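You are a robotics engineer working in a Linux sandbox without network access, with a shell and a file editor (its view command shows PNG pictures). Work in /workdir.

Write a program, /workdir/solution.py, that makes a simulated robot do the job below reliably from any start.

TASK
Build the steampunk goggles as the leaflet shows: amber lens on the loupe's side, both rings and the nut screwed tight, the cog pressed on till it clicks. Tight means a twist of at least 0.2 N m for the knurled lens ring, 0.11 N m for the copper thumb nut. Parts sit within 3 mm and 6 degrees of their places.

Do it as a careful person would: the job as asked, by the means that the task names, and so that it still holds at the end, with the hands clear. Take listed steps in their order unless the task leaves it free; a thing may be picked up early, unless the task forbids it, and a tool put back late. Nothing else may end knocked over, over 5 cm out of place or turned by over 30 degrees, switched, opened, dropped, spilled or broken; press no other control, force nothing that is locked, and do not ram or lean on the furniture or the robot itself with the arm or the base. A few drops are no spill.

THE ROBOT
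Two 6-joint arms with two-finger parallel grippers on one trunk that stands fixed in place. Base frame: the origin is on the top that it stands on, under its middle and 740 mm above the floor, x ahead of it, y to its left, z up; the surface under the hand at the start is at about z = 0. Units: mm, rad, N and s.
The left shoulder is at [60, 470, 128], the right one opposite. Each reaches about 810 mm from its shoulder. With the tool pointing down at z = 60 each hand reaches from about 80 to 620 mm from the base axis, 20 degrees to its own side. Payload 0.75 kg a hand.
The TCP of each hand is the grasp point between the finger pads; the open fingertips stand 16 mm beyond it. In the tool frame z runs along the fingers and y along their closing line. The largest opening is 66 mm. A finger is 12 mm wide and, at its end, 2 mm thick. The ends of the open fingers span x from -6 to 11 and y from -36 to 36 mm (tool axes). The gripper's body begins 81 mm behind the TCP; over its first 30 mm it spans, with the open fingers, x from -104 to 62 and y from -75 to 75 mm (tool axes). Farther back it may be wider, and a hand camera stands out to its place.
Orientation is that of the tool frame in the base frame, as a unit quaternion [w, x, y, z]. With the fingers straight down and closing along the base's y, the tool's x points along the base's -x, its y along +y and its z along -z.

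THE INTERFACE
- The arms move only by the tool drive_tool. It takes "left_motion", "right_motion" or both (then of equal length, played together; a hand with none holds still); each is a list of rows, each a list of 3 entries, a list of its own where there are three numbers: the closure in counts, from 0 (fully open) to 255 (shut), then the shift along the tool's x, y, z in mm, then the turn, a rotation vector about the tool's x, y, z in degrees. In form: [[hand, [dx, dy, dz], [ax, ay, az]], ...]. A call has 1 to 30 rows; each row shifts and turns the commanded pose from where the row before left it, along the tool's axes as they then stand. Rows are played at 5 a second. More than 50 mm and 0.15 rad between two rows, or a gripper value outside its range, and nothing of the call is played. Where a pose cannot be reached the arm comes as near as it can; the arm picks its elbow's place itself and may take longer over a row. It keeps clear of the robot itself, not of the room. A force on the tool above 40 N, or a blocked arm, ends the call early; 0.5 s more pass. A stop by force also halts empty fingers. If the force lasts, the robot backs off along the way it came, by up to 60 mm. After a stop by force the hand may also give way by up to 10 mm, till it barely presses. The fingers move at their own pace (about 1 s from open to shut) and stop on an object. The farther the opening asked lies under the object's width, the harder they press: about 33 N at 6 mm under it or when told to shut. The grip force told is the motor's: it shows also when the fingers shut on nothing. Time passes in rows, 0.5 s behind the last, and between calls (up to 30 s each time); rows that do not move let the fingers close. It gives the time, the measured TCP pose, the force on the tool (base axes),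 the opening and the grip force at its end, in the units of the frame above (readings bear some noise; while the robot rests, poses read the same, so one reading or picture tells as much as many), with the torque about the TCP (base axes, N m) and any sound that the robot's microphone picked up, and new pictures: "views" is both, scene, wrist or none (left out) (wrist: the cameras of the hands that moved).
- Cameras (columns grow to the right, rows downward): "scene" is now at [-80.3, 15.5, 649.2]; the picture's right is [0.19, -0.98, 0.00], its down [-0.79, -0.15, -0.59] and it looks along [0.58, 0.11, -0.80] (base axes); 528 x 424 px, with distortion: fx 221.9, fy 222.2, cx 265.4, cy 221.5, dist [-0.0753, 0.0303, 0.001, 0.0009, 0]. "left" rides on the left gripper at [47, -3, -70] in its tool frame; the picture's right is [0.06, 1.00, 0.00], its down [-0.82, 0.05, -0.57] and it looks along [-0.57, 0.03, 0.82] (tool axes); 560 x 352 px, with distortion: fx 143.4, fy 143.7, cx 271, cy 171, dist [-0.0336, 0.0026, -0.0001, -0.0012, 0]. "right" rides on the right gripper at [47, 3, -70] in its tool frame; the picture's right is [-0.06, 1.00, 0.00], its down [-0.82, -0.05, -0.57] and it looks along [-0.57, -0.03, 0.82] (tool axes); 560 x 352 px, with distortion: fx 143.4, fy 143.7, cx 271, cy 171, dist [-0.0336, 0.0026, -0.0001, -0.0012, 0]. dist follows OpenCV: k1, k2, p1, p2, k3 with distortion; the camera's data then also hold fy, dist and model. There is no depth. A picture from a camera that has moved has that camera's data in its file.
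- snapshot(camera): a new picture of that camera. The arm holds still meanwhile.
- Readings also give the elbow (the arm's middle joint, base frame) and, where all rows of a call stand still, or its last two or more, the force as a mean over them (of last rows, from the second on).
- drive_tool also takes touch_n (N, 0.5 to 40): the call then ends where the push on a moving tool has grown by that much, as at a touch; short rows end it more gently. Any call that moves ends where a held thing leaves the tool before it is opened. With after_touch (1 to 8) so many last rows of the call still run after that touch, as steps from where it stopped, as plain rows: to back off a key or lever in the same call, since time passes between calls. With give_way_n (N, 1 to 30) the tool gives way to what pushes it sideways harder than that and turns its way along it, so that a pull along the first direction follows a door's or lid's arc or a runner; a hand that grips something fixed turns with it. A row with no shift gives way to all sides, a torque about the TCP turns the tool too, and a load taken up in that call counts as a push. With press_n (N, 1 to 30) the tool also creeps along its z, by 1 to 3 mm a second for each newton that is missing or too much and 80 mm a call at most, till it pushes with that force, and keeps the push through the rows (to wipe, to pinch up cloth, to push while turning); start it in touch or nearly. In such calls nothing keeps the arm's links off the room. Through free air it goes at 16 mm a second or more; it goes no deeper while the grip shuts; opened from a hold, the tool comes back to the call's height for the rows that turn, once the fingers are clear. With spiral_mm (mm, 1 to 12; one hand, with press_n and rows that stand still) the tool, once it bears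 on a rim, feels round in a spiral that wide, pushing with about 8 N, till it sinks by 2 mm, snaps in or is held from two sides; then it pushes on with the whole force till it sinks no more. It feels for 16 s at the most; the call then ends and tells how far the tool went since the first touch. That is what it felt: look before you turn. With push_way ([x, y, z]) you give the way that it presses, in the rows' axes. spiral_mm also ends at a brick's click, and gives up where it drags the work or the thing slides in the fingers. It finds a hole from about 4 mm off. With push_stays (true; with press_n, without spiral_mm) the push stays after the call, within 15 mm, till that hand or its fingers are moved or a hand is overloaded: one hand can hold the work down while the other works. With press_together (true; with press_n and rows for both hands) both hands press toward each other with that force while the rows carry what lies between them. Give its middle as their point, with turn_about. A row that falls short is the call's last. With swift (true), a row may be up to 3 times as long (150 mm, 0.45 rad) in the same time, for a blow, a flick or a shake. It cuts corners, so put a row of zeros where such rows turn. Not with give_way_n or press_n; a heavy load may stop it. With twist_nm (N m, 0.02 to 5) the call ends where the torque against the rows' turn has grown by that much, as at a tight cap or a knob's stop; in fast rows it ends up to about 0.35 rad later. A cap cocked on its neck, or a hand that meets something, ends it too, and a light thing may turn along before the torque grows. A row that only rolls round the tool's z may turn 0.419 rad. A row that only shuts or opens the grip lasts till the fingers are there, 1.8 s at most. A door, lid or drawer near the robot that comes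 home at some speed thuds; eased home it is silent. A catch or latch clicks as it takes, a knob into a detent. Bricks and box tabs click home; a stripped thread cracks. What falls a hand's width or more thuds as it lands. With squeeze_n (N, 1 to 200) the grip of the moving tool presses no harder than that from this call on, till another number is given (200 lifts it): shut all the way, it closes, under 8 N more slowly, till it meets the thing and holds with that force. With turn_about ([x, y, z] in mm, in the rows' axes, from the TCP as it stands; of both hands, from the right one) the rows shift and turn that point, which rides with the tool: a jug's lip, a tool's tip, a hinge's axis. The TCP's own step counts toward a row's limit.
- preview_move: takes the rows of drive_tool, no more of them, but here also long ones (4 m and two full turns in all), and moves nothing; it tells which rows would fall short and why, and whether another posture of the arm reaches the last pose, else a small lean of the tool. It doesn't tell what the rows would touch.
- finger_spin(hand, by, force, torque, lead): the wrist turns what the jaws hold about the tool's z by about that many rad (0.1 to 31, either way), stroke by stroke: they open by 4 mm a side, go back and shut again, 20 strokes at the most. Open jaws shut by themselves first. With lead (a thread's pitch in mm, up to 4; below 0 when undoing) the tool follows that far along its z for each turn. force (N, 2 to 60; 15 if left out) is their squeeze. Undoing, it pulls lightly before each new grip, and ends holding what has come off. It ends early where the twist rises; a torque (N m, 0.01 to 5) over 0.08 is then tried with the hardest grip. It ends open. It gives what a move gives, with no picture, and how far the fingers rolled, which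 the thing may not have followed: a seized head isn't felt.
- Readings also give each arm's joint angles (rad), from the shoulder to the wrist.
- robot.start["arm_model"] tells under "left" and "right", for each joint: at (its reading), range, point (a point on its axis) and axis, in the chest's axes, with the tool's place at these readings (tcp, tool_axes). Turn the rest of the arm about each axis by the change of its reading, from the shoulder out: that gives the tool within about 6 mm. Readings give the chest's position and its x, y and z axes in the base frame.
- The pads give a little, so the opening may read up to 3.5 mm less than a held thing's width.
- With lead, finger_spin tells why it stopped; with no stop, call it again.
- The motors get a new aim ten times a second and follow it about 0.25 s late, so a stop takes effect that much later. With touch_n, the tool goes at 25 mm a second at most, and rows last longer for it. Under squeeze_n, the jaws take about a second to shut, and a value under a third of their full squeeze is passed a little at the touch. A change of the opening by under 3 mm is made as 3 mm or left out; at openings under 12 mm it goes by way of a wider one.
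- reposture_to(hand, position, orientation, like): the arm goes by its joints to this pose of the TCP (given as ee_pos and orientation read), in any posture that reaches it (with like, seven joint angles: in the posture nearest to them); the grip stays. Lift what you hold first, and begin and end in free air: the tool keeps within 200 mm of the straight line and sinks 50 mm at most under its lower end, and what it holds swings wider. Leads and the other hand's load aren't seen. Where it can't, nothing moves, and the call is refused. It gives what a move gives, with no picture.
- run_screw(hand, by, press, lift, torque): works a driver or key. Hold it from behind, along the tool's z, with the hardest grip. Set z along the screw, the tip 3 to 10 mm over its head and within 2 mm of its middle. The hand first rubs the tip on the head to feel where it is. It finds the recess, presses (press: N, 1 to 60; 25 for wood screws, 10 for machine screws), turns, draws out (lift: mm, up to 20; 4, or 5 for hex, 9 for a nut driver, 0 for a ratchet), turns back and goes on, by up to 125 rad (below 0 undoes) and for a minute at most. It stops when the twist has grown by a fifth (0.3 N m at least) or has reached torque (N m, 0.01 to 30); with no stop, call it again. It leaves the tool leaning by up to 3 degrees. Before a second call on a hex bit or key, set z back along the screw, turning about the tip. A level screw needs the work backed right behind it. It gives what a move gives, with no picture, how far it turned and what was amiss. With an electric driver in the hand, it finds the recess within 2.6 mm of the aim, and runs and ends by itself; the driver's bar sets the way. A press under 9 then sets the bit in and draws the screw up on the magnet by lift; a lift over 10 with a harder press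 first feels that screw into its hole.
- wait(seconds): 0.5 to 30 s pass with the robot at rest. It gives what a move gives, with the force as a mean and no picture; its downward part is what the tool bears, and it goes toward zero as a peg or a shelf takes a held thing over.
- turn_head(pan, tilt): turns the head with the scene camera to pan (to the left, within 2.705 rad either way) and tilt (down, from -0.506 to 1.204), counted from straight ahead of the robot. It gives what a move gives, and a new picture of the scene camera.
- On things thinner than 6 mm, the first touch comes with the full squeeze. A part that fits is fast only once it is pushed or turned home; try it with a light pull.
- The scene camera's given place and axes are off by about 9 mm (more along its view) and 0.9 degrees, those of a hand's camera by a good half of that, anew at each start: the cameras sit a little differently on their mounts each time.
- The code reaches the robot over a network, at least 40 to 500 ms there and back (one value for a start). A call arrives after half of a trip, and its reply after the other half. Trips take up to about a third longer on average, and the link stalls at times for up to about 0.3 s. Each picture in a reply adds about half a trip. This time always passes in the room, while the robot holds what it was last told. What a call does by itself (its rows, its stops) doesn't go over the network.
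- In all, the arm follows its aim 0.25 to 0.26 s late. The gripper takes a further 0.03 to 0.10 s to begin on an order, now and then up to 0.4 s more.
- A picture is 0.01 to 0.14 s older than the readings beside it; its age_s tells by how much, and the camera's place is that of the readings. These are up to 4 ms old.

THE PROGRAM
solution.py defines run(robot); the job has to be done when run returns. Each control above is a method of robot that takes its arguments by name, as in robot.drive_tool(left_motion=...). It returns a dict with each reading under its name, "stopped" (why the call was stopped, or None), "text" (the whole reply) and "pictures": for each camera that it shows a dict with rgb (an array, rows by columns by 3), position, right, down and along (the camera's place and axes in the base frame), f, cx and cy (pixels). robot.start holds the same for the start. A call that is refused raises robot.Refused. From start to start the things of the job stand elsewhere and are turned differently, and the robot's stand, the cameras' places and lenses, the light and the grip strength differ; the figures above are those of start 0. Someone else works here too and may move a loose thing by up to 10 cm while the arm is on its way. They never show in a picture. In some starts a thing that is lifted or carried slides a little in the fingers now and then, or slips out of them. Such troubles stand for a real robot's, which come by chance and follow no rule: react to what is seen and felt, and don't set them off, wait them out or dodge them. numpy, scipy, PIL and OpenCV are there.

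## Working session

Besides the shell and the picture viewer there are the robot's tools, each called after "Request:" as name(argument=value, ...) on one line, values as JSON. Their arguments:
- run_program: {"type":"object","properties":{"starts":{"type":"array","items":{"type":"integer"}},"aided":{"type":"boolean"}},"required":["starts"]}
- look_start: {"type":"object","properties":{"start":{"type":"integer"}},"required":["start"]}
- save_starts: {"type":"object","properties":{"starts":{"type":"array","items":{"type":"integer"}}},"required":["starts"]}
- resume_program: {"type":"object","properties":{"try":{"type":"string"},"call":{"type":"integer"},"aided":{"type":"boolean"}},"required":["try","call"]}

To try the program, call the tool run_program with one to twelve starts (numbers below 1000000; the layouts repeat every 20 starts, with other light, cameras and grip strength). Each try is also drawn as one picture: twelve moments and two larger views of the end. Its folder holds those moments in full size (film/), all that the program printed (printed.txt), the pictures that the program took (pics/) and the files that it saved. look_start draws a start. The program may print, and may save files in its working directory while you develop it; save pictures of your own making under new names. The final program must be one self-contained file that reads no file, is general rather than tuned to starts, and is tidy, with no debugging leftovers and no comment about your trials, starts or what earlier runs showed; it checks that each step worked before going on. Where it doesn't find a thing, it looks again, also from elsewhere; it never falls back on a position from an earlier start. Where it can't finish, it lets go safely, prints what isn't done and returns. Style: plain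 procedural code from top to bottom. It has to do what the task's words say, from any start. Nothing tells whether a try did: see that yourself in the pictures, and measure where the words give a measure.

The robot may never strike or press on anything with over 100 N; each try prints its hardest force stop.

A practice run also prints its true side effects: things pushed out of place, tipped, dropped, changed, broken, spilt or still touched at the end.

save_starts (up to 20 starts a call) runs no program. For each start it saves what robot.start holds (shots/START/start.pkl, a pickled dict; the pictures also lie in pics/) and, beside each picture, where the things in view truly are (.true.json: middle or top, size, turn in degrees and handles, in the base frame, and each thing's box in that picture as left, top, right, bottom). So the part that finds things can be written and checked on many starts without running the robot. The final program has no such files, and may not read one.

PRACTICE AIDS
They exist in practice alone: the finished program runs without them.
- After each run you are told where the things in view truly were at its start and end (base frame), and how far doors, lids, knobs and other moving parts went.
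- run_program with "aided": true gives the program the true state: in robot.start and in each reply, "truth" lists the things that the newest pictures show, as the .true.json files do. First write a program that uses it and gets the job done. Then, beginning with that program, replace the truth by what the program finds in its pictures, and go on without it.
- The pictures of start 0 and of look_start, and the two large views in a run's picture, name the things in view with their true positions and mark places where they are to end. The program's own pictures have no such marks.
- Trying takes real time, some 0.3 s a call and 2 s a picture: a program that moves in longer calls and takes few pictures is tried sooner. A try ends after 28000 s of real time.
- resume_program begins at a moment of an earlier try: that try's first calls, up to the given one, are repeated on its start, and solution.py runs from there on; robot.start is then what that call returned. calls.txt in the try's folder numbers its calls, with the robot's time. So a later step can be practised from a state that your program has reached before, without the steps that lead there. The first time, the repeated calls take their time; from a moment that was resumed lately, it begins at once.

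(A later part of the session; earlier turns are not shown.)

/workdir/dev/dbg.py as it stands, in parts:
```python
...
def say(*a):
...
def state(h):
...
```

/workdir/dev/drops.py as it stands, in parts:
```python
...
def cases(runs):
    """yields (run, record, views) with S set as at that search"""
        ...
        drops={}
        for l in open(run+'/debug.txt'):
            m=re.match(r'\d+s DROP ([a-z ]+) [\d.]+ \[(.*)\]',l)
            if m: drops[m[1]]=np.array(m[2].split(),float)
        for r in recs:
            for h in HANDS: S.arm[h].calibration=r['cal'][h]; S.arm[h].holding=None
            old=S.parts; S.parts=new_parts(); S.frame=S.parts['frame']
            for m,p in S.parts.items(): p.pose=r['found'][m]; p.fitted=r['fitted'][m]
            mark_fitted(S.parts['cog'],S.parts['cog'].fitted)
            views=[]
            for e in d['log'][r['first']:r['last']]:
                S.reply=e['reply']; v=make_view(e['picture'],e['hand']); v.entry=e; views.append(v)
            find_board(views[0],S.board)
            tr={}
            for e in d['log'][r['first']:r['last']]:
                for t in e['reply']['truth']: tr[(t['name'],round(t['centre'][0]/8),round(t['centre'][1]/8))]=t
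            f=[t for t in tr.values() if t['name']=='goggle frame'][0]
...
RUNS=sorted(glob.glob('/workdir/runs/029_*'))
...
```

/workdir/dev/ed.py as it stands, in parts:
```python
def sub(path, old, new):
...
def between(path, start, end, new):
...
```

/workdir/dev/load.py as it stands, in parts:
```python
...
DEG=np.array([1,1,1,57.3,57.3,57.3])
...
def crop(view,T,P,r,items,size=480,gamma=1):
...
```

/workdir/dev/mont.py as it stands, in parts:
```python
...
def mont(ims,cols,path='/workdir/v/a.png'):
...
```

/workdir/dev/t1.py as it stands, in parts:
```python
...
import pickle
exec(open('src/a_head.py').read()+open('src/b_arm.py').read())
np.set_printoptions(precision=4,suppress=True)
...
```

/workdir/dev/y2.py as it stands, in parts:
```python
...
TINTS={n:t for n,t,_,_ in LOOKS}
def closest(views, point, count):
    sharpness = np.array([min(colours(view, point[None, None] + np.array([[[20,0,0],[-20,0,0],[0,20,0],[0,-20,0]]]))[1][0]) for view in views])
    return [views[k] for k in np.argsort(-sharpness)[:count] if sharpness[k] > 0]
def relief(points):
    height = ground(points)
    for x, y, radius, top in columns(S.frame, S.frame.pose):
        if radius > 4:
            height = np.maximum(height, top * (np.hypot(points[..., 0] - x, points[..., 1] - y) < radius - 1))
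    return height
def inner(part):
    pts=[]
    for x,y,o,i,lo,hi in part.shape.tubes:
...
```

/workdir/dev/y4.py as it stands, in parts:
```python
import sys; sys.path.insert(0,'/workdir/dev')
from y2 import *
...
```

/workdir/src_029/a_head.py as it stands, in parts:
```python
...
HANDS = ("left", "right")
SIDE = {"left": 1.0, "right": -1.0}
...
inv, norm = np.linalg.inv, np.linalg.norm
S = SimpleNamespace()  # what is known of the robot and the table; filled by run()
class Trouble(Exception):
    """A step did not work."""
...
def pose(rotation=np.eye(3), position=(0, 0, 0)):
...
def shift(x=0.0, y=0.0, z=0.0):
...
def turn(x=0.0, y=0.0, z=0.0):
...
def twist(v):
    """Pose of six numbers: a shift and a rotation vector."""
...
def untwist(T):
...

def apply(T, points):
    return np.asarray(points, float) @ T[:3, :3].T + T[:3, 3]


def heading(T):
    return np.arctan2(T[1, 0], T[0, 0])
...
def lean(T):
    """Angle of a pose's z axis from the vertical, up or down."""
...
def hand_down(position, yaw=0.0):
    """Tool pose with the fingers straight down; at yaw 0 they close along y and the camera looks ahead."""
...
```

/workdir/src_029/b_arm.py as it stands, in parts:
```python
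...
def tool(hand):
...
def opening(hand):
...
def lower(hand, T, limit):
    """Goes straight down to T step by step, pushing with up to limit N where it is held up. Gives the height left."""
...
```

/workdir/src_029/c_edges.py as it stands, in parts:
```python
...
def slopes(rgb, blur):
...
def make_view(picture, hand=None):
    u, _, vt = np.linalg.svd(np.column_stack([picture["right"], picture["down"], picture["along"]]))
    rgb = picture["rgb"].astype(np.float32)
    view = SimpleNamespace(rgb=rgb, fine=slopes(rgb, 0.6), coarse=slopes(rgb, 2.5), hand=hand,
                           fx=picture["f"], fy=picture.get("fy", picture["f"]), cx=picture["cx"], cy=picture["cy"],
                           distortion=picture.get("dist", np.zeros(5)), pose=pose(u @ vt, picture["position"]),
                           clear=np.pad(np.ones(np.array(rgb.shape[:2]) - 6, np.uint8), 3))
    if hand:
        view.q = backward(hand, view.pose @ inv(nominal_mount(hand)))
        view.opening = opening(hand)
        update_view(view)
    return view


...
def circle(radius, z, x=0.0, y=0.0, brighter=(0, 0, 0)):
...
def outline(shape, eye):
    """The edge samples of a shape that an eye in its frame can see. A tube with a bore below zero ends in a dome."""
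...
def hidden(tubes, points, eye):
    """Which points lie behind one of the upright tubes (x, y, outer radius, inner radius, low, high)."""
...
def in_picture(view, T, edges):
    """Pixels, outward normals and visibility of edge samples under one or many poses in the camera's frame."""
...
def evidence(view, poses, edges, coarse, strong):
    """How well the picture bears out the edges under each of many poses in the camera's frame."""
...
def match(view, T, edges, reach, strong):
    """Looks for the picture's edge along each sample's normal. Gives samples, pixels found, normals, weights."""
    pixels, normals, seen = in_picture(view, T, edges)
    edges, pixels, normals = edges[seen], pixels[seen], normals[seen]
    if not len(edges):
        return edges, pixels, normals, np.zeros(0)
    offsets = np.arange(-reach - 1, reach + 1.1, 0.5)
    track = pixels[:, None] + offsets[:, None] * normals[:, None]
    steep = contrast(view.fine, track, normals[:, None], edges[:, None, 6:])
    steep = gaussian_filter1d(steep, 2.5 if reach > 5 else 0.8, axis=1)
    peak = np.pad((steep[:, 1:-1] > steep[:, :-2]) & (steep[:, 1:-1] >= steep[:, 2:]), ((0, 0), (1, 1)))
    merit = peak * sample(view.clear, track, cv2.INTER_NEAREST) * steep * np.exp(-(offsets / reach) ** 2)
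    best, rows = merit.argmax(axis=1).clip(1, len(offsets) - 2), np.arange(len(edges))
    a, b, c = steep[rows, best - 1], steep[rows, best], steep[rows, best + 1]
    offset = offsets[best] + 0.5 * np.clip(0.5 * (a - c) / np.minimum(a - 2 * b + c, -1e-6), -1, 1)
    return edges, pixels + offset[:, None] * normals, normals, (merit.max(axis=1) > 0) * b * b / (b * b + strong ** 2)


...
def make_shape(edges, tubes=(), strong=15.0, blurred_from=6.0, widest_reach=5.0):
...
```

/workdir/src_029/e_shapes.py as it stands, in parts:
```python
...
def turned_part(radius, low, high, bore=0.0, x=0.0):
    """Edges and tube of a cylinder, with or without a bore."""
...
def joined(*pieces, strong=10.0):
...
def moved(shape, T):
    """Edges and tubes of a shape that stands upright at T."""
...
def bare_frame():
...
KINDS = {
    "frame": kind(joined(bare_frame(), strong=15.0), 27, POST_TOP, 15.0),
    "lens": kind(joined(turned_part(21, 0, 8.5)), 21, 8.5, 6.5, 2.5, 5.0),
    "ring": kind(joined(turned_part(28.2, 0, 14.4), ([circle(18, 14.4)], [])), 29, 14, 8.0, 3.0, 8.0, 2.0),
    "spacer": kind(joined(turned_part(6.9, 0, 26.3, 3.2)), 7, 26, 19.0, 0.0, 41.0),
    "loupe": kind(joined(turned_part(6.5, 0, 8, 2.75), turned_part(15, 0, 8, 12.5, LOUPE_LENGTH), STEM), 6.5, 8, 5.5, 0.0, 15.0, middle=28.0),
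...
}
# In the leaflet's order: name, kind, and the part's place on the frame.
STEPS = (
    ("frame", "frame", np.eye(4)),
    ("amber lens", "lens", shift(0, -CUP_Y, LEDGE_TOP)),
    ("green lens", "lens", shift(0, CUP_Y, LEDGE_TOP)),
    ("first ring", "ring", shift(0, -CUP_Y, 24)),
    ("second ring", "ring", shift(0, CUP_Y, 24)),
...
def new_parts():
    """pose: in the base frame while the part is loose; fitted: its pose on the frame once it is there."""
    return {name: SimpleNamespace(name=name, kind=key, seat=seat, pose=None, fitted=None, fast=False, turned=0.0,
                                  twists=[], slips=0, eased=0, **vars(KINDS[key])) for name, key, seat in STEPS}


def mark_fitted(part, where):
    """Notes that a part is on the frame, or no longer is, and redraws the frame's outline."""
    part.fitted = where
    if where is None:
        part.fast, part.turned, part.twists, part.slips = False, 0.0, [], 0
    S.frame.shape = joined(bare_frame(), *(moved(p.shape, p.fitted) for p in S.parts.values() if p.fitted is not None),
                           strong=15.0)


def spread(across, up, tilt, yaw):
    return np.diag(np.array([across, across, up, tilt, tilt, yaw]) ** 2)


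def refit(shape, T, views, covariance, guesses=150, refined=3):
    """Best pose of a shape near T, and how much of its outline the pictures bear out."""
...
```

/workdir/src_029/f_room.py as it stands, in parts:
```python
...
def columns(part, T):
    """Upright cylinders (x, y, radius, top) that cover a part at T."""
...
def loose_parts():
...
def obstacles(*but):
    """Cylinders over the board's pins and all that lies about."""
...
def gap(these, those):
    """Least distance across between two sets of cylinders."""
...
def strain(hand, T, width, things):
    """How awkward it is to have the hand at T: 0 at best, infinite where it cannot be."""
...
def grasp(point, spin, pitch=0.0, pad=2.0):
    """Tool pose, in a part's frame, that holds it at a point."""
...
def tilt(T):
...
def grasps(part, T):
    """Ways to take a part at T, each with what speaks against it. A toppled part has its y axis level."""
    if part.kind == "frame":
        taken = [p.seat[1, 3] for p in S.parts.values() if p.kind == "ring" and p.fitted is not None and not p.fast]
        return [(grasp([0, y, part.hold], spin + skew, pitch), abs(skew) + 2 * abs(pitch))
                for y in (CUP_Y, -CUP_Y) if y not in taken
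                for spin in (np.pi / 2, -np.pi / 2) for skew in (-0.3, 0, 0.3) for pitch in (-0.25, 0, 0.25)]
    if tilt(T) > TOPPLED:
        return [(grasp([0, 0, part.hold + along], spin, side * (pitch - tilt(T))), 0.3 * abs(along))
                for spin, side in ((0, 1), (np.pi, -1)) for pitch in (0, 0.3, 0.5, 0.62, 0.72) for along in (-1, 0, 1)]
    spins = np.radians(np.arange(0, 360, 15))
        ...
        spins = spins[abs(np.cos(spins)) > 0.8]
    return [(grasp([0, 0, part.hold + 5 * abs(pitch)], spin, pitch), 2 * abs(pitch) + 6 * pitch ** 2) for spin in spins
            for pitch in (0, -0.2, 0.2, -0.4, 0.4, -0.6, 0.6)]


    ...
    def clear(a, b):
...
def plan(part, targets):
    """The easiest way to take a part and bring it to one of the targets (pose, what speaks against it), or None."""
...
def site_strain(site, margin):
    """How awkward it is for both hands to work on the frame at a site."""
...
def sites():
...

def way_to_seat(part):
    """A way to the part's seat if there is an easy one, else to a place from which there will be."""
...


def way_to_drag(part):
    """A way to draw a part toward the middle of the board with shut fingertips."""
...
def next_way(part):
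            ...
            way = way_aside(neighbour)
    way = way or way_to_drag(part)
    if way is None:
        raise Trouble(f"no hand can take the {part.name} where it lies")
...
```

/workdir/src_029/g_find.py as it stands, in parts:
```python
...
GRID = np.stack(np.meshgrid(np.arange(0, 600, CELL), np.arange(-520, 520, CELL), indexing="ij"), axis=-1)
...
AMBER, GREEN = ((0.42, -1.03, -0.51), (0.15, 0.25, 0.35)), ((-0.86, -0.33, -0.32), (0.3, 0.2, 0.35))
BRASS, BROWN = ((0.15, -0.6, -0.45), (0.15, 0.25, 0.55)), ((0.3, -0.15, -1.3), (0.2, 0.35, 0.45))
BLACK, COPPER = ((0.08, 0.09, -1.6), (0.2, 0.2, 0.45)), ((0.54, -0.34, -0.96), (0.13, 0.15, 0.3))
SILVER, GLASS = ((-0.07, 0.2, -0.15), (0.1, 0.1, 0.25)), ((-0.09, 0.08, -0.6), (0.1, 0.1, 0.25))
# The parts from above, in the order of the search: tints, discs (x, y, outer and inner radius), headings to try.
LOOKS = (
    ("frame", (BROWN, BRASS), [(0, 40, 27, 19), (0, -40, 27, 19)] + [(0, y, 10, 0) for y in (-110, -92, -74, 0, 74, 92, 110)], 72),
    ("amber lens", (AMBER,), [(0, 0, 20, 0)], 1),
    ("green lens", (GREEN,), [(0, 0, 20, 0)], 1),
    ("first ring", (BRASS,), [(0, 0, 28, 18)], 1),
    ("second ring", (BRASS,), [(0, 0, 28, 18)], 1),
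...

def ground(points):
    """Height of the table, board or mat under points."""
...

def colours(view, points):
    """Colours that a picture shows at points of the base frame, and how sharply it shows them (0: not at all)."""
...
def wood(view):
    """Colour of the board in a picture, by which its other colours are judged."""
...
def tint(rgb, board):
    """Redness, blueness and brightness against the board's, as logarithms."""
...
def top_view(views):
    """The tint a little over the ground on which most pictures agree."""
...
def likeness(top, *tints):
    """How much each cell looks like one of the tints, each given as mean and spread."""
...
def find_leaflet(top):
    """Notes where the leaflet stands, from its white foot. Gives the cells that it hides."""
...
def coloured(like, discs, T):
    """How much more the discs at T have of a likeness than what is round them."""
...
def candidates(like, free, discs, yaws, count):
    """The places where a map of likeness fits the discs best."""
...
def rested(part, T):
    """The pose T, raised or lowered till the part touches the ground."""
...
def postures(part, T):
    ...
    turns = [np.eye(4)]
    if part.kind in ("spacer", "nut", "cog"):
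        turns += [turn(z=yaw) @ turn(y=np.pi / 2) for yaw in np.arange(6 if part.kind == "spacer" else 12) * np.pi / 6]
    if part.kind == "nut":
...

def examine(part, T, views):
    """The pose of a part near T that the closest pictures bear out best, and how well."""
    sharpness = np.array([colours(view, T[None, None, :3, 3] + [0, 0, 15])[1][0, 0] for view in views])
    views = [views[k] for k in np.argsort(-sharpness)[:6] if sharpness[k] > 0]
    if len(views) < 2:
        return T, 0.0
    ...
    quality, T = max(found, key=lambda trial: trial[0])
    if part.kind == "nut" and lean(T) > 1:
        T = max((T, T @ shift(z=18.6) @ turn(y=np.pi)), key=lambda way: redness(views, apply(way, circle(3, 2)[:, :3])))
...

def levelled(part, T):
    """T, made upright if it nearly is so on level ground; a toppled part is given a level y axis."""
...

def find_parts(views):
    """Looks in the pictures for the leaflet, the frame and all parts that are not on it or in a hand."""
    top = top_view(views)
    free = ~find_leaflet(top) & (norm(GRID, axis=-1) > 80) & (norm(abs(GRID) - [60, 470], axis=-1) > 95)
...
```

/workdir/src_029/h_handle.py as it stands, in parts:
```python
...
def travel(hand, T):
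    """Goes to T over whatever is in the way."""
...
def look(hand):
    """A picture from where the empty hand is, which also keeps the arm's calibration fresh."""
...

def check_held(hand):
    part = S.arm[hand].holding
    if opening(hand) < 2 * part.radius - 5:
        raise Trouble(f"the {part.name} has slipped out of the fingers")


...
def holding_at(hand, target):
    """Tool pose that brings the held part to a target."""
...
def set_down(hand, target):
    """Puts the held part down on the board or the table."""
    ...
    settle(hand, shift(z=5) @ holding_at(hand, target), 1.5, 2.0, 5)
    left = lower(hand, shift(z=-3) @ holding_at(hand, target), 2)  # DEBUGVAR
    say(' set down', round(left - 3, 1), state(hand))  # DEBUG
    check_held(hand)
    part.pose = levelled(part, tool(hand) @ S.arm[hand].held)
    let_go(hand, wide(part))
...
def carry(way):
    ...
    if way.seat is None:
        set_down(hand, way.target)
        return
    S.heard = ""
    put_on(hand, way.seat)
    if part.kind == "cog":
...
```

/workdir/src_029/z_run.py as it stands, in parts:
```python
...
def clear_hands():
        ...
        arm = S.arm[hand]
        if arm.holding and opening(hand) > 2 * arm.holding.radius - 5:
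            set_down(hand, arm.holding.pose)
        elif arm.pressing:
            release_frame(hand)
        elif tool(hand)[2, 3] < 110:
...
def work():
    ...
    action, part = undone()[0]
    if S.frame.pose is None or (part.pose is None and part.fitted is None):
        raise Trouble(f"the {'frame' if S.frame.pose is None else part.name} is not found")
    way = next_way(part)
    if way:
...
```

```bash
cd /workdir; cat > src/i_fallen.py <<'E'


# ---------------------------------------------------------------- parts that have fallen, or were not found

def look_round(place):
    """Close pictures of a place from several sides."""
    views, things = [], obstacles()
    for hand in HANDS if place[1, 3] > 0 else HANDS[::-1]:
        for yaw in np.radians([-100, -30, 40, 110, 170]):
            T = hand_down([*place[:2, 3], 110], -SIDE[hand] * yaw) @ shift(-12)
            if len(views) < 4 and strain(hand, T, OPEN, things) < np.inf:
                travel(hand, T)
                views.append(look(hand))
    return views


def sunk(part, poses, leeway):
    """How deep a part at each of many poses lies in the ground or the frame, less some leeway over its hollow cups."""
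    points = apply(poses, part.shape.edges[::2, :3])
    height = ground(points)
    for x, y, radius, top in columns(S.frame, S.frame.pose):
        within = np.hypot(points[..., 0] - x, points[..., 1] - y) < radius - 3.5
        height = np.maximum(height, within * (top - leeway * (radius > 20)))
    return (height - points[..., 2]).max(axis=-1)


def tinted(part, poses, views):
    """How much the pictures show the part's colour where it would be at each of many poses."""
    inner = np.vstack([circle(outer - min(3, (outer - max(bore, 0)) / 2), high - 1.5, x, y)[::3, :3]
                       for x, y, outer, bore, _, high in part.shape.tubes])
    like = count = 0
    for view in views:
        rgb, weight = colours(view, apply(poses, inner))
        like = like + (likeness(tint(rgb, wood(view)), *LOOKS[part.name][0]) * (weight > 0)).sum(axis=1)
        count = count + (weight > 0).sum(axis=1)
    return like / (count + 1)


def scatter(part, posture, views):
    """The best of many poses round a posture that lie on the ground or the frame, with its score."""
    poses = np.tile(posture, (400, 1, 1))
    poses[:, :2, 3] += S.random.normal(size=(400, 2)) * 12
    poses[:, 2, 3] += sunk(part, poses, S.random.uniform(0, 6, (400, 1)))
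    score = np.mean([evidence(view, inv(view.pose) @ poses, outline(part.shape, apply(inv(poses[0]), view.pose[:3, 3]))[::2],
                              False, part.shape.strong) for view in views], axis=0) + 0.3 * tinted(part, poses, views)
    return score.max(), poses[score.argmax()]


def on_seat(part, T):
    return norm(apply(inv(S.frame.pose @ part.seat), T[:3, 3]) - [0, 0, 1]) < 3 + part.rest / 2 and tilt(T) < 0.11


def judge(part, start, views):
    """The merit of the pose near start that the pictures bear out best, and that pose."""
    T, quality = refit(part.shape, start, views, spread(2, 2, 0.12, 0.1), 100, 2)
    if part.kind in SAME_BOTH_WAYS and tilt(T) > np.pi / 2:
        T = T @ shift(z=part.height) @ turn(x=np.pi)
    colour = 0.12 * np.log((tinted(part, T[None], views)[0] + 0.005) / 0.15)
    depth = 0 if on_seat(part, T) else max(sunk(part, T[None], 6)[0] - 1.5, 0)
    faint_collar = 0.08 * (part.kind == "nut" and tilt(T) > 2.6)
    say('    judged', part.name, apply(T, [part.middle, 0, part.height / 2]), round(np.degrees(tilt(T))), round(quality, 2), round(colour, 2), round(depth, 1))  # DEBUG
    return quality + min(colour, 0.1) - 0.03 * depth + faint_collar, T


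def rummage(part, place, views):
    """Like examine, but more widely, for any posture, and on top of the frame as well."""
    views = closest(views, np.r_[place[:2, 3], 30], 7)
    if len(views) < 2:
        return 0.0, place
    upright, starts = shift(*place[:2, 3]) @ turn(z=heading(place)), []
    overturned = [] if part.kind in SAME_BOTH_WAYS else [(upright @ turn(x=np.pi), 0.2, 15)]
    for middle, scale, count in [(upright, 0.2, 50), (upright, 2.0, 70)] + overturned:
        trials = [scatter(part, middle @ turn(*angles) @ shift(-part.middle, 0, -part.height / 2), views)
                  for angles in S.random.normal(size=(count, 3)) * [scale, scale, 1.5 * scale]]
        starts += [T for _, T in sorted(trials, key=lambda trial: -trial[0])[:4]]
    seat = S.frame.pose @ shift(z=part.rest / 2) @ part.seat
    if norm((seat - place)[:2, 3]) < 60:
        starts.append(seat)
    merit, T = max((judge(part, start, views) for start in starts), key=lambda found: found[0])
    return merit, collar_end(T, views) if part.kind == "nut" else T


def find_fallen(part, places, views):
    """Looks closely round each place in turn till the part is seen beyond doubt."""
    others = [p.pose[:3, 3] for p in loose_parts() if p.kind == part.kind and p is not part]
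    part.pose, best = None, 0.45
    for place in places:
        S.tag = part.name + ' round'  # DEBUG
        views = views + look_round(place)
        merit, T = rummage(part, place, views)
        say(' rummaged', part.name, place[:2, 3], T[:3, 3], round(np.degrees(tilt(T))), round(merit, 2))  # DEBUG
        if merit > best and all(norm(T[:3, 3] - other) > 20 for other in others):
            part.pose, best = levelled(part, T), merit
        if best > 0.6:
            break
    if part.kind == "lens" and part.pose is not None and on_seat(part, part.pose):
        mark_fitted(part, part.seat)
E
cat > dev/tmp.py <<'E'
import sys; sys.path.insert(0,'/workdir/dev')
from ed import *
sub('a_head.py','''def apply(T, points):
    return np.asarray(points, float) @ T[:3, :3].T + T[:3, 3]
''','''def apply(T, points):
    """Points under a pose, or under each of many."""
    moved_by = T[:3, 3] if T.ndim == 2 else T[:, None, :3, 3]
    return np.asarray(points, float) @ np.swapaxes(T[..., :3, :3], -1, -2) + moved_by
''')
sub('e_shapes.py','''# In the leaflet's order''','''SAME_BOTH_WAYS = ("lens", "spacer", "loupe")
# In the leaflet's order''')
sub('e_shapes.py','''    """pose: in the base frame while the part is loose; fitted: its pose on the frame once it is there."""
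    return {name: SimpleNamespace(name=name, kind=key, seat=seat, pose=None, fitted=None, fast=False, turned=0.0,
                                  twists=[], slips=0, eased=0, **vars(KINDS[key])) for name, key, seat in STEPS}
''','''    """pose: in the base frame while the part is loose; fitted: its pose on the frame once it is there."""
    return {name: SimpleNamespace(name=name, kind=key, seat=seat, pose=None, last_seen=[], fallen=False, fitted=None,
                                  fast=False, turned=0.0, twists=[], slips=0, eased=0, **vars(KINDS[key]))
            for name, key, seat in STEPS}
''')
sub('e_shapes.py','''    part.fitted = where
    if where is None:
        part.fast, part.turned, part.twists, part.slips = False, 0.0, [], 0
''','''    part.fitted, part.fallen = where, where is None
    if where is None:
        part.pose, part.fast, part.turned, part.twists, part.slips = S.frame.pose @ part.seat, False, 0.0, [], 0
''')
between('g_find.py','LOOKS = (','def ground(','''LOOKS = {
    "frame": ((BROWN, BRASS), [(0, 40, 27, 19), (0, -40, 27, 19)] + [(0, y, 10, 0) for y in (-110, -92, -74, 0, 74, 92, 110)], 72),
    "amber lens": ((AMBER,), [(0, 0, 20, 0)], 1),
    "green lens": ((GREEN,), [(0, 0, 20, 0)], 1),
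    "first ring": ((BRASS,), [(0, 0, 28, 18)], 1),
    "second ring": ((BRASS,), [(0, 0, 28, 18)], 1),
    "nut": ((COPPER,), [(0, 0, 10, 0)], 1),
    "loupe": ((SILVER, GLASS), [(19, 0, 15, 0), (-28, 0, 6, 0), (-15, 0, 3, 0), (-8, 0, 3, 0), (0, 0, 3, 0)], 36),
    "spacer": ((BLACK,), [(0, 0, 7, 0)], 1),
    "cog": ((SILVER,), [(0, 0, 10, 0)], 1),
}


''')
sub('g_find.py','''def examine(part, T, views):
    """The pose of a part near T that the closest pictures bear out best, and how well."""
    sharpness = np.array([colours(view, T[None, None, :3, 3] + [0, 0, 15])[1][0, 0] for view in views])
    views = [views[k] for k in np.argsort(-sharpness)[:6] if sharpness[k] > 0]
''','''def closest(views, point, count):
    """The pictures of the hands that show a place best."""
    around = point + np.array([[(0, 0, 0), (12, 0, 0), (-12, 0, 0), (0, 12, 0), (0, -12, 0)]])
    sharpness = np.array([colours(view, around)[1].mean() if view.hand else 0 for view in views])
    return [views[k] for k in np.argsort(-sharpness)[:count] if sharpness[k] > 0]


def examine(part, T, views):
    """The pose of a part near T that the closest pictures bear out best, and how well."""
    views = closest(views, T[:3, 3] + [0, 0, 15], 6)
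''')
between('g_find.py','''    if part.kind == "nut" and lean(T) > 1:''','def levelled(','''    return collar_end(T, views) if part.kind == "nut" else T, quality


def collar_end(T, views):
    """A toppled nut's pose, turned end for end if the pictures show its collar at the other end."""
    def redness(way):
        collar = apply(way, circle(3, 2)[None, :, :3])
        return sum((tint(rgb, 0)[..., 0] * weight).sum() for rgb, weight in (colours(view, collar) for view in views))
    return max((T, T @ shift(z=18.6) @ turn(y=np.pi)), key=redness) if lean(T) > 1 else T


''')
between('g_find.py','def find_parts(',None,'''def distinct(places):
    return [place for k, place in enumerate(places) if all(norm(place - other) > 4 for other in places[:k])]


def find_lying(part, places, like, views):
    """The pose in which a part lies on the ground at one of the places, or None."""
    found, best = None, 0.42
    for place in places + [place @ turn(z=np.pi) for place in places if part is S.frame]:
        T, quality = examine(part, place, views)
        middle = T @ shift(part.middle, 0, part.height / 2)
        colour = coloured(like, LOOKS[part.name][1], middle)
        merit = quality + 0.4 * colour + sum(0.07 * (norm((middle - last)[:2, 3]) < 8) for last in part.last_seen)
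        say('   ', part.name, T[:3, 3], round(quality, 2), round(merit - quality, 2))  # DEBUG
        if merit > best and (colour > 0.1 or part.kind != "lens"):
            found, best = levelled(part, T), merit
    return found


def find_parts(views):
    """Looks for the leaflet and all that is not on the frame. Gives the parts that need a closer look, and where."""
    top = top_view(views)
    free = ~find_leaflet(top) & (norm(GRID, axis=-1) > 80) & (norm(abs(GRID) - [60, 470], axis=-1) > 95)
    steep = np.sqrt(sum((slope ** 2).sum(-1) for slope in slopes(top, 0.8)))
    busy, mat = steep / (steep + 0.08), ground(GRID) == MAT_TOP
    bare = mat * likeness(top, (np.median(top[mat], axis=0), (0.08, 0.08, 0.17)))
    missing = []
    for name, (tints, discs, yaws) in LOOKS.items():
        part = S.parts[name]
        if part.fitted is not None:
            continue
        if part.pose is not None:
            middle = apply(part.pose, [part.middle, 0, part.height / 2])
            part.last_seen = [shift(*middle[:2]) @ turn(z=heading(part.pose) * (yaws > 1))]
        like = likeness(top, *tints) * (1 - bare)
        places = candidates(like, free, discs, yaws, 3) + candidates(like + 2 * busy * (1 - bare), free, discs, yaws, 2)
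        untaken = [last for last in part.last_seen if free[norm(GRID - last[:2, 3], axis=-1) < 3].all()]
        part.pose = None if part.fallen else find_lying(part, distinct(places + untaken), like, views)
        if part.pose is None:
            missing.append((part, distinct(part.last_seen + places)))
        else:
            for x, y, radius, _ in columns(part, part.pose):
                free &= norm(GRID - [x, y], axis=-1) > radius + 4
    return missing
''')
sub('z_run.py','''    find_parts(views)
    S.sure = True
''','''    for part, places in find_parts(views):
        if part is S.frame:
            raise Trouble("the frame is not found")
        find_fallen(part, places, views)
    S.sure = True
''')
sub('z_run.py','''        if arm.holding and opening(hand) > 2 * arm.holding.radius - 5:
            set_down(hand, arm.holding.pose)
        elif arm.pressing:
''','''        if arm.holding and not holds(hand):
            arm.holding.pose, arm.holding.fallen = tool(hand) @ arm.held, arm.holding is not S.frame
        if arm.holding and holds(hand):
            set_down(hand, arm.holding.pose)
        elif arm.pressing:
''')
sub('z_run.py','''    if S.frame.pose is None or (part.pose is None and part.fitted is None):
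        raise Trouble(f"the {'frame' if S.frame.pose is None else part.name} is not found")
''','''    if part.pose is None and part.fitted is None:
        raise Trouble(f"the {part.name} is not found")
''')
sub('h_handle.py','''def check_held(hand):
    part = S.arm[hand].holding
    if opening(hand) < 2 * part.radius - 5:
        raise Trouble(f"the {part.name} has slipped out of the fingers")
''','''def holds(hand):
    return opening(hand) > 2 * S.arm[hand].holding.radius - 5


def check_held(hand):
    if not holds(hand):
        raise Trouble(f"the {S.arm[hand].holding.name} has slipped out of the fingers")
''')
sub('h_handle.py','''    if part.kind in ("spacer", "nut", "cog"):
        other''','''    if part.kind in ("spacer", "nut", "cog") and not part.fallen:
        other''')
sub('h_handle.py','''    left = lower(hand, shift(z=-3) @ holding_at(hand, target), 2)  # DEBUGVAR
    say(' set down', round(left - 3, 1), state(hand))  # DEBUG
    check_held(hand)
''','''    left = lower(hand, shift(z=-3) @ holding_at(hand, target), 2) - 3
    say(' set down', round(left, 1), state(hand))  # DEBUG
    check_held(hand)
    if part is S.frame and left > 3.5 and target is not part.pose:
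        raise Trouble("something lies where the frame was to go")
''')
sub('h_handle.py','''        set_down(hand, way.target)
        return
''','''        set_down(hand, way.target)
        part.fallen = False
        return
''')
sub('f_room.py','''    return [(grasp([0, 0, part.hold + 5 * abs(pitch)], spin, pitch), 2 * abs(pitch) + 6 * pitch ** 2) for spin in spins
            for pitch in (0, -0.2, 0.2, -0.4, 0.4, -0.6, 0.6)]
''','''    by_the_top = [(grasp([0, 0, part.hold + 2.5], spin), 2.5) for spin in spins if part.fallen]
    return by_the_top + [(grasp([0, 0, part.hold + 5 * abs(pitch)], spin, pitch), 2 * abs(pitch) + 6 * pitch ** 2)
                         for spin in spins for pitch in (0, -0.2, 0.2, -0.4, 0.4, -0.6, 0.6)]
''')
sub('f_room.py','''    way = way or way_to_drag(part)
''','''    if way is None and gap(columns(S.frame, S.frame.pose), columns(part, part.pose)) < 15:
        way = way_off(part)
    way = way or way_to_drag(part)
''')
sub('f_room.py','''def way_to_seat(part):''','''def way_off(part):
    """A way to move the frame off a part that lies close beside it."""
    own, others = columns(part, part.pose), obstacles(S.frame)
    roomy = [T for T in sites() if gap(columns(S.frame, T), own) > 20 and gap(columns(S.frame, T), others) > 7]
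    return plan(S.frame, sorted(((T, site_strain(T, 3)) for T in roomy), key=lambda site: site[1]))


def way_to_seat(part):''')
E
python3 dev/tmp.py && dev/build.sh dev && grep -n "S.parts.values()" src/h_handle.py | head; grep -n "def scatter\|scatter" src/*.py | head; grep -n "holds" src/*.py
```

```text
src/c_edges.py:189:    score, scatter = 0, 0
src/c_edges.py:193:        scatter = max(scatter, np.median(norm(pixels[1:] - pixels[0], axis=-1)[:, seen[0]]) if seen[0].any() else 0)
src/c_edges.py:194:        score = score + evidence(view, poses[:, k], edges, scatter > shape.blurred_from, shape.strong)
src/c_edges.py:195:    reaches = [r for r in (16, 10, 6, 4) if r < min(scatter, shape.widest_reach)] + [3, 2, 1.5, 1.5]
src/i_fallen.py:39:def scatter(part, posture, views):
src/i_fallen.py:73:        trials = [scatter(part, middle @ turn(*angles) @ shift(-part.middle, 0, -part.height / 2), views)
src/f_room.py:86:    """Tool pose, in a part's frame, that holds it at a point."""
src/f_room.py:184:    holds = [on_strap(site, hand) for hand in HANDS]
src/f_room.py:185:    return SimpleNamespace(pose=site, footprint=columns(S.frame, site), strain=sum(cost for cost, _ in holds),
src/f_room.py:186:                           hands=np.vstack([apply(T, np.vstack([BODY, finger_points(0)])) for _, T in holds]))
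src/f_room.py:231:                    holds = [grasp([0, 0, part.hold], spin, side * max(tilts[0] - 0.62, 0))
src/f_room.py:234:                        strain(hand, T[0] @ hold, wide(part), things) for hold in holds)
src/h_handle.py:40:def holds(hand):
src/h_handle.py:45:    if not holds(hand):
src/h_handle.py:404:    """Screws a ring or the nut tight while the other hand holds the frame down; backs it off once if it binds early."""
src/z_run.py:33:    """Puts back what a hand still holds and takes both hands out of the way."""
src/z_run.py:36:        if arm.holding and not holds(hand):
src/z_run.py:38:        if arm.holding and holds(hand):
```

```bash
cd /workdir; sed -i 's/def holds(hand)/def still_held(hand)/; s/not holds(hand)/not still_held(hand)/; s/and holds(hand)/and still_held(hand)/' src/h_handle.py src/z_run.py; sed -i 's/def scatter(/def best_nearby(/; s/\[scatter(part/[best_nearby(part/' src/i_fallen.py
sed -i "s/            mark_fitted(S.parts\['cog'\],S.parts\['cog'\].fitted)/            S.frame.shape=joined(bare_frame(), *(moved(p.shape, p.fitted) for p in S.parts.values() if p.fitted is not None),strong=15.0)/" dev/drops.py
cat > dev/y5.py <<'E'
import sys; sys.path.insert(0,'/workdir/dev')
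import load
from drops import *
load.look_round=lambda place: []
LINES=[]
load.say=lambda *a: LINES.append(a)
for run,r,views,t,drop in cases([x for x in RUNS if x[-3:] in sys.argv[1].split(',')]):
    part=S.parts[r['name']]; t0=time.time(); LINES.clear()
    yaw=heading(S.frame.pose@part.seat) if r['name']!='loupe' or run[-3:] in ('123','127','130') else np.radians(t['yaw']+20)
    part.pose=shift(*drop)@turn(z=yaw)@(shift(-28) if part.kind=='loupe' and run[-3:]=='125' else np.eye(4)); part.fallen=True
    miss_=find_parts(views)
    for p,places in miss_:
        if p is part or p.kind==part.kind: find_fallen(p,places,views)
    ps=[p for p in S.parts.values() if p.kind==part.kind and p.pose is not None]
    print(run[-3:],r['name'],t['at'],t['tilt'],f'{time.time()-t0:.0f}s',[p.name for p,_ in miss_],
      [(p.name,round(norm(apply(p.pose,[p.middle,0,p.height/2])-t['at']),1),round(np.degrees(tilt(p.pose))),p.fitted is not None) for p in ps],[f"{l[1][:3]} {l[-1]}" for l in LINES if 'rumm' in l[0]],flush=True)
    if part.kind=='nut': print('     ',sorted({(l[3],l[4],float(l[5]),float(l[6])) for l in LINES if 'judged' in l[0]},key=lambda l:-l[1])[:7])
E
(python3 dev/y5.py 120,123,125,133 > v/y2a.txt 2>&1 &) ; python3 dev/y5.py 127,130,136,138 2>&1 | sed 's/np.float64//g'; sleep 45; cat v/y2a.txt | sed 's/np.float64//g'
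```

```text
127 spacer [272.19 -22.23  23.  ] 0 21s ['spacer'] [('spacer', (1.2), 0, False)] ['spa 0.67']
127 loupe [235.15 -27.84  56.  ] 12 25s ['loupe'] [('loupe', (1.5), 13, False)] ['lou 0.78']
127 nut [260.6  -66.08  17.  ] 0 19s ['nut', 'loupe'] [('nut', (1.6), 0, False)] ['nut 0.78']
      [(6, (0.71), 0.07, 0.0), (4, (0.71), 0.07, 0.0), (7, (0.7), 0.07, 0.0), (6, (0.7), 0.07, 0.0), (11, (0.67), 0.07, 0.0), (177, (0.5), 0.06, 0.0), (172, (0.5), 0.05, 0.0)]
127 cog [209.45  -6.48  61.  ] 13 19s ['loupe', 'cog'] [('cog', (1.2), 10, False)] ['cog 0.67']
130 loupe [ 175.48 -118.75   13.  ] 1 37s ['loupe'] [('loupe', (1.4), 0, False)] ['lou 0.45', 'lou 0.72']
130 nut [239.28 -76.34  17.  ] 0 23s ['nut'] [('nut', (0.6), 0, False)] ['nut 0.7']
      [(2, (0.7), -0.01, 0.0), (1, (0.7), 0.0, 0.0), (5, (0.7), -0.01, 0.0), (4, (0.7), 0.0, 0.0), (2, (0.7), 0.0, 0.0), (27, (0.57), -0.02, 0.0), (175, (0.5), -0.02, 0.0)]
130 cog [220.38 -10.31  52.  ] 0 19s ['cog'] [('cog', (0.8), 11, False)] ['cog 0.67']
136 green lens [256.4   41.23  60.13] 4 22s ['green lens', 'spacer'] [('amber lens', (161.5), 1, True), ('green lens', (8.6), 3, True)] ['gre 0.7']
138 first ring [258.99  -5.7   50.  ] 7 27s ['first ring'] [('first ring', (1.2), 7, False), ('second ring', (265.1), 14, False)] ['fir 0.82']
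138 second ring [259.12  -6.04  50.  ] 7 55s ['second ring'] [('first ring', (146.5), 174, False)] ['sec 0.28', 'sec 0.0', 'sec 0.17', 'sec 0.34', 'sec 0.17', 'sec 0.13']
138 spacer [276.71 -69.67  37.  ] 0 21s ['second ring', 'spacer'] [('spacer', (1.1), 1, False)] ['spa 0.62']
120 first ring [127.25 -65.92  28.  ] 90 36s ['first ring'] [('second ring', (412.3), 12, False)] ['fir 0.3', 'fir 0.0', 'fir 0.4', 'fir 0.78']
120 second ring [126.55 -65.41  28.  ] 90 17s ['second ring'] [('first ring', (488.4), 0, False), ('second ring', (2.2), 90, False)] ['sec 0.74']
120 spacer [246.4  -20.37  16.  ] 90 30s ['second ring', 'spacer'] [('spacer', (446.8), 17, False)] ['spa 0.52', 'spa 0.49', 'spa 0.0', 'spa 0.5', 'spa 0.66']
123 loupe [277.87 -31.69  61.  ] 21 24s ['loupe'] [('loupe', (1.2), 21, False)] ['lou 0.79']
123 nut [ 283.63 -118.75   16.  ] 180 21s ['nut', 'loupe'] [('nut', (0.9), 0, False)] ['nut 0.78']
      [(10, (0.71), 0.14, 0.9), (8, (0.7), 0.13, 0.7), (9, (0.7), 0.13, 0.7), (8, (0.7), 0.13, 0.9), (14, (0.68), 0.14, 0.8), (177, (0.57), 0.14, 0.0), (178, (0.57), 0.13, 0.0)]
123 cog [285.41   2.36  60.  ] 11 43s ['cog'] [('cog', (2.7), 57, False)] ['cog 0.45', 'cog 0.22', 'cog 0.31', 'cog 0.24', 'cog 0.0', 'cog -0.15']
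125 second ring [109.57 311.88  13.  ] 12 23s ['second ring'] [('first ring', (208.6), 0, True), ('second ring', (339.0), 1, False)] ['sec 0.83']
125 spacer [267.39 -36.91  23.  ] 0 27s ['spacer'] [('spacer', (0.9), 0, False)] ['spa 0.52', 'spa 0.42', 'spa 0.34', 'spa 0.45']
125 loupe [ 222.86 -289.12    8.  ] 22 26s ['loupe'] [('loupe', (2.5), 23, False)] ['lou 0.69']
133 green lens [214.57  53.91  41.  ] 0 25s ['green lens'] [('amber lens', (103.7), 0, True), ('green lens', (0.4), 8, False)] ['gre 0.74']
```

```bash
cd /workdir; cat > dev/tmp.py <<'E'
import sys; sys.path.insert(0,'/workdir/dev')
from ed import *
sub('c_edges.py','''    pixels, normals, seen = in_picture(view, T, edges)
    edges, pixels, normals = edges[seen]''','''    pixels, normals, seen = in_picture(view, T, edges)
    seen &= ~hidden(view.screens, apply(view.pose @ T, edges[:, :3]), view.pose[:3, 3])
    edges, pixels, normals = edges[seen]''')
sub('c_edges.py','''coarse=slopes(rgb, 2.5), hand=hand,
''','''coarse=slopes(rgb, 2.5), hand=hand, screens=[],
''')
sub('e_shapes.py','''def spread(across''','''def screened(views):
    """Copies of pictures in which edges behind the frame are not looked for."""
    tubes = moved(S.frame.shape, S.frame.pose)[1]
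    return [SimpleNamespace(**dict(vars(view), screens=tubes)) for view in views]


def spread(across''')
E
python3 dev/tmp.py; cat > dev/y6.py <<'E'
import sys; sys.path.insert(0,'/workdir/dev')
import load
from drops import *
load.say=lambda *a: 0
ims=[]
for run,r,views,t,drop in cases(RUNS):
    if run[-3:]!='136':
      for n in ('amber lens','green lens'):
        p=S.parts[n]
        if S.parts['first ring'].fitted is not None or r['name']=='second ring': continue
        old=p.fitted; p.fitted=None; S.frame.shape=joined(bare_frame(), *(moved(q.shape, q.fitted) for q in S.parts.values() if q.fitted is not None),strong=15.0)
        seat=S.frame.pose@p.seat; vs=closest(views,seat[:3,3],7)
        start=seat@twist([1,0.5,1,0.05,-0.05,0])
        for v_ in (vs,screened(vs)):
            T,q=refit(p.shape,start,v_,spread(2,2,.12,.1),100,2)
            print(run[-3:],n,untwist(inv(seat)@T)[:5]*DEG[:5],round(q,2),end='   ')
        print(); p.fitted=old
    if r['name']=='nut':
        p=S.parts['nut']; vs=closest(views,t['at'],7)
        T,q=refit(p.shape,rested(p,shift(*t['at'])),vs,spread(2,2,.12,.1),100,2)
        O,q2=refit(p.shape,rested(p,shift(*apply(T,[0,0,9]))@turn(x=np.pi)),vs,spread(1,.8,.03,.1),60,2)
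        C=make_shape([circle(6,0),circle(6,4.3)],p.shape.tubes)
        print(run[-3:],'nut',t['tilt'],round(q,2),round(q2,2),np.array([evidence(v,inv(v.pose)@O,C.edges[~hidden(C.tubes,C.edges[:,:3],apply(inv(O),v.pose[:3,3]))],False,10) for v in vs]))
    if run[-3:]=='120' and r['name']=='spacer':
        p=S.parts['spacer']; load.look_round=lambda place: []
        p.pose=shift(*drop); p.fallen=True
        for q,places in find_parts(views):
            if q is p:
                for pl in places:
                    m,T=rummage(p,pl,views); vs=closest(views,T[:3,3],7); print(pl[:2,3],round(m,2),T[:3,3],len(vs))
                    ims+=[crop(v,T,[0,0,13],40,[(p.shape,T)],220) for v in (vs*3)[:3]]
mont(ims,6)
E
python3 dev/y6.py
```

```text
120 amber lens [-1.18 -0.68  2.1  -3.38  1.76] 0.52   120 amber lens [-1.36 -0.8   1.84 -3.69  2.51] 0.55   
120 green lens [-0.32 -0.31 -1.37  6.48  2.12] 0.57   120 green lens [-0.24 -0.22 -1.2   6.81  1.82] 0.58   
120 amber lens [-1.12 -1.47  1.38 -1.69  3.87] 0.45   120 amber lens [-1.03 -0.93  1.98 -3.77  2.4 ] 0.53   
120 green lens [-0.47 -0.43 -1.35  5.79  2.02] 0.56   120 green lens [-0.48 -0.26 -1.4   5.79  0.43] 0.58   
[234.5  -29.96] 0.53 [257.47 -11.95  16.27] 7
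[248. -26.] 0.44 [235.64 -25.46  14.9 ] 7
[ 32. 372.] 0.0 [ 32. 372.   0.] 2
[  96. -376.] 0.47 [ 100.8  -371.8     5.46] 3
[ 42. 370.] 0.68 [ 20.58 361.92   1.37] 3
123 nut 180 0.67 0.58 [0.44 0.26 0.27 0.41 0.51 0.6  0.48]
127 nut 0 0.71 0.48 [0.28 0.21 0.37 0.3  0.29 0.49 0.43]
130 nut 0 0.68 0.47 [0.12 0.24 0.24 0.3  0.38 0.33 0.37]
133 amber lens [-0.68  0.42  1.29 -1.76 -0.1 ] 0.58   133 amber lens [-0.79  0.58  1.02 -1.13 -0.3 ] 0.61   
133 green lens [-0.   -0.04 -0.38 -7.09 -5.73] 0.65   133 green lens [-0.17  0.15 -0.33 -6.46 -5.  ] 0.73   
138 amber lens [ 0.58  0.6   1.03 -0.84 -0.96] 0.39   138 amber lens [ 0.31  0.69  1.31 -0.68  0.58] 0.41   
138 green lens [ 0.35  0.57 -0.06 -2.95  0.69] 0.6   138 green lens [ 0.31  0.47 -0.19 -2.34  1.39] 0.64   
138 amber lens [ 0.71  2.36 -3.14 10.78 -1.2 ] 0.39   138 amber lens [-0.16  0.31  0.92 -1.83  2.61] 0.43   
138 green lens [ 0.62 -0.38  0.34  0.86 -2.51] 0.51   138 green lens [ 0.53 -0.3   0.09  0.09 -0.95] 0.56   
```

View /workdir/v/a.png

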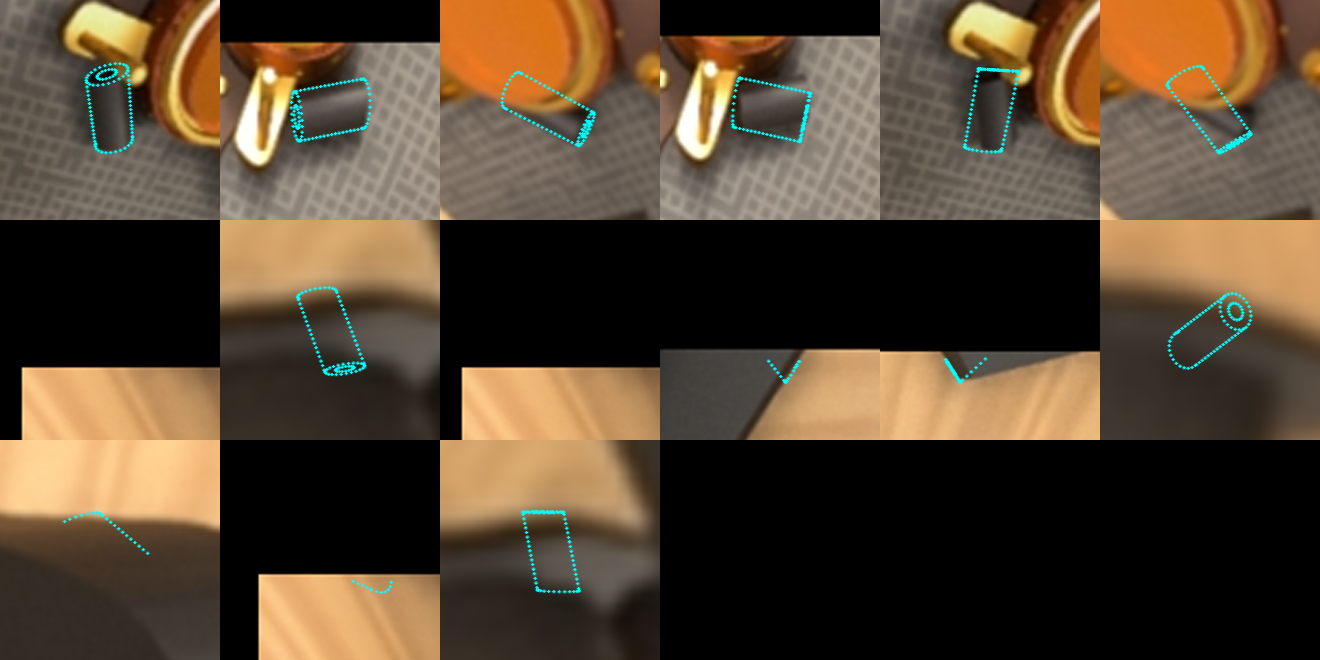

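```bash
cd /workdir; cat > dev/tmp.py <<'E'
import sys; sys.path.insert(0,'/workdir/dev')
from ed import *
sub('c_edges.py','''    seen &= ~hidden(view.screens, apply(view.pose @ T, edges[:, :3]), view.pose[:3, 3])
''','')
sub('c_edges.py',''' hand=hand, screens=[],
''',''' hand=hand,
''')
between('e_shapes.py','def screened(','def spread(across','')
E
python3 dev/tmp.py; cat > dev/y6.py <<'E'
import sys; sys.path.insert(0,'/workdir/dev')
import load
from drops import *
load.say=lambda *a: 0
WIDE=joined(turned_part(10.5,4.3,14.3))
for run,r,views,t,drop in cases(RUNS):
    p=S.parts['nut']
    if p.pose is None or tilt(p.pose)>.1: continue
    vs=closest(views,p.pose[:3,3]+[0,0,8],7); out=[]
    for z in (0,-4.3):
        T,q=refit(WIDE,p.pose@shift(z=z),vs,spread(1,1.5,.01,.1),60,2)
        out.append(f"z{T[2,3]-p.pose[2,3]:.1f} q{q:.2f}")
    print(run[-3:],r['name'],p.pose[:3,3].round(),len(vs),*out)
E
python3 dev/y6.py
```

```text
120 first ring [ 291. -228.    9.] 7 z0.5 q0.63 z0.5 q0.63
120 second ring [ 291. -228.    9.] 7 z0.5 q0.62 z0.4 q0.62
120 spacer [ 291. -228.    9.] 7 z0.3 q0.65 z0.3 q0.65
123 loupe [ 283. -237.    9.] 7 z0.8 q0.56 z0.7 q0.56
123 nut [ 283. -118.    9.] 7 z-2.9 q0.72 z-3.0 q0.72
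123 cog [ 283. -119.    9.] 7 z-2.6 q0.62 z-3.0 q0.62
125 second ring [ 287. -255.    9.] 7 z0.8 q0.67 z0.7 q0.67
125 spacer [ 287. -254.    9.] 7 z1.2 q0.66 z1.1 q0.66
125 loupe [ 287. -255.    9.] 7 z0.6 q0.70 z0.5 q0.70
127 spacer [ 374. -265.    0.] 7 z0.8 q0.65 z0.6 q0.64
127 loupe [ 374. -265.    0.] 7 z1.1 q0.63 z0.9 q0.63
127 nut [262. -65.  10.] 7 z0.4 q0.70 z0.2 q0.70
127 cog [262. -66.  10.] 7 z0.5 q0.77 z0.3 q0.77
130 loupe [ 382. -306.    0.] 7 z0.4 q0.58 z0.2 q0.57
130 nut [239. -76.  10.] 7 z0.7 q0.64 z0.4 q0.63
130 cog [239. -76.  10.] 7 z0.2 q0.67 z0.0 q0.67
133 green lens [ 324. -278.    0.] 7 z0.8 q0.71 z0.7 q0.71
138 first ring [ 391. -390.    0.] 7 z0.3 q0.53 z-0.1 q0.53
138 second ring [ 391. -390.    0.] 7 z0.1 q0.56 z-0.1 q0.55
138 spacer [ 391. -390.    0.] 7 z0.7 q0.51 z0.3 q0.51
```

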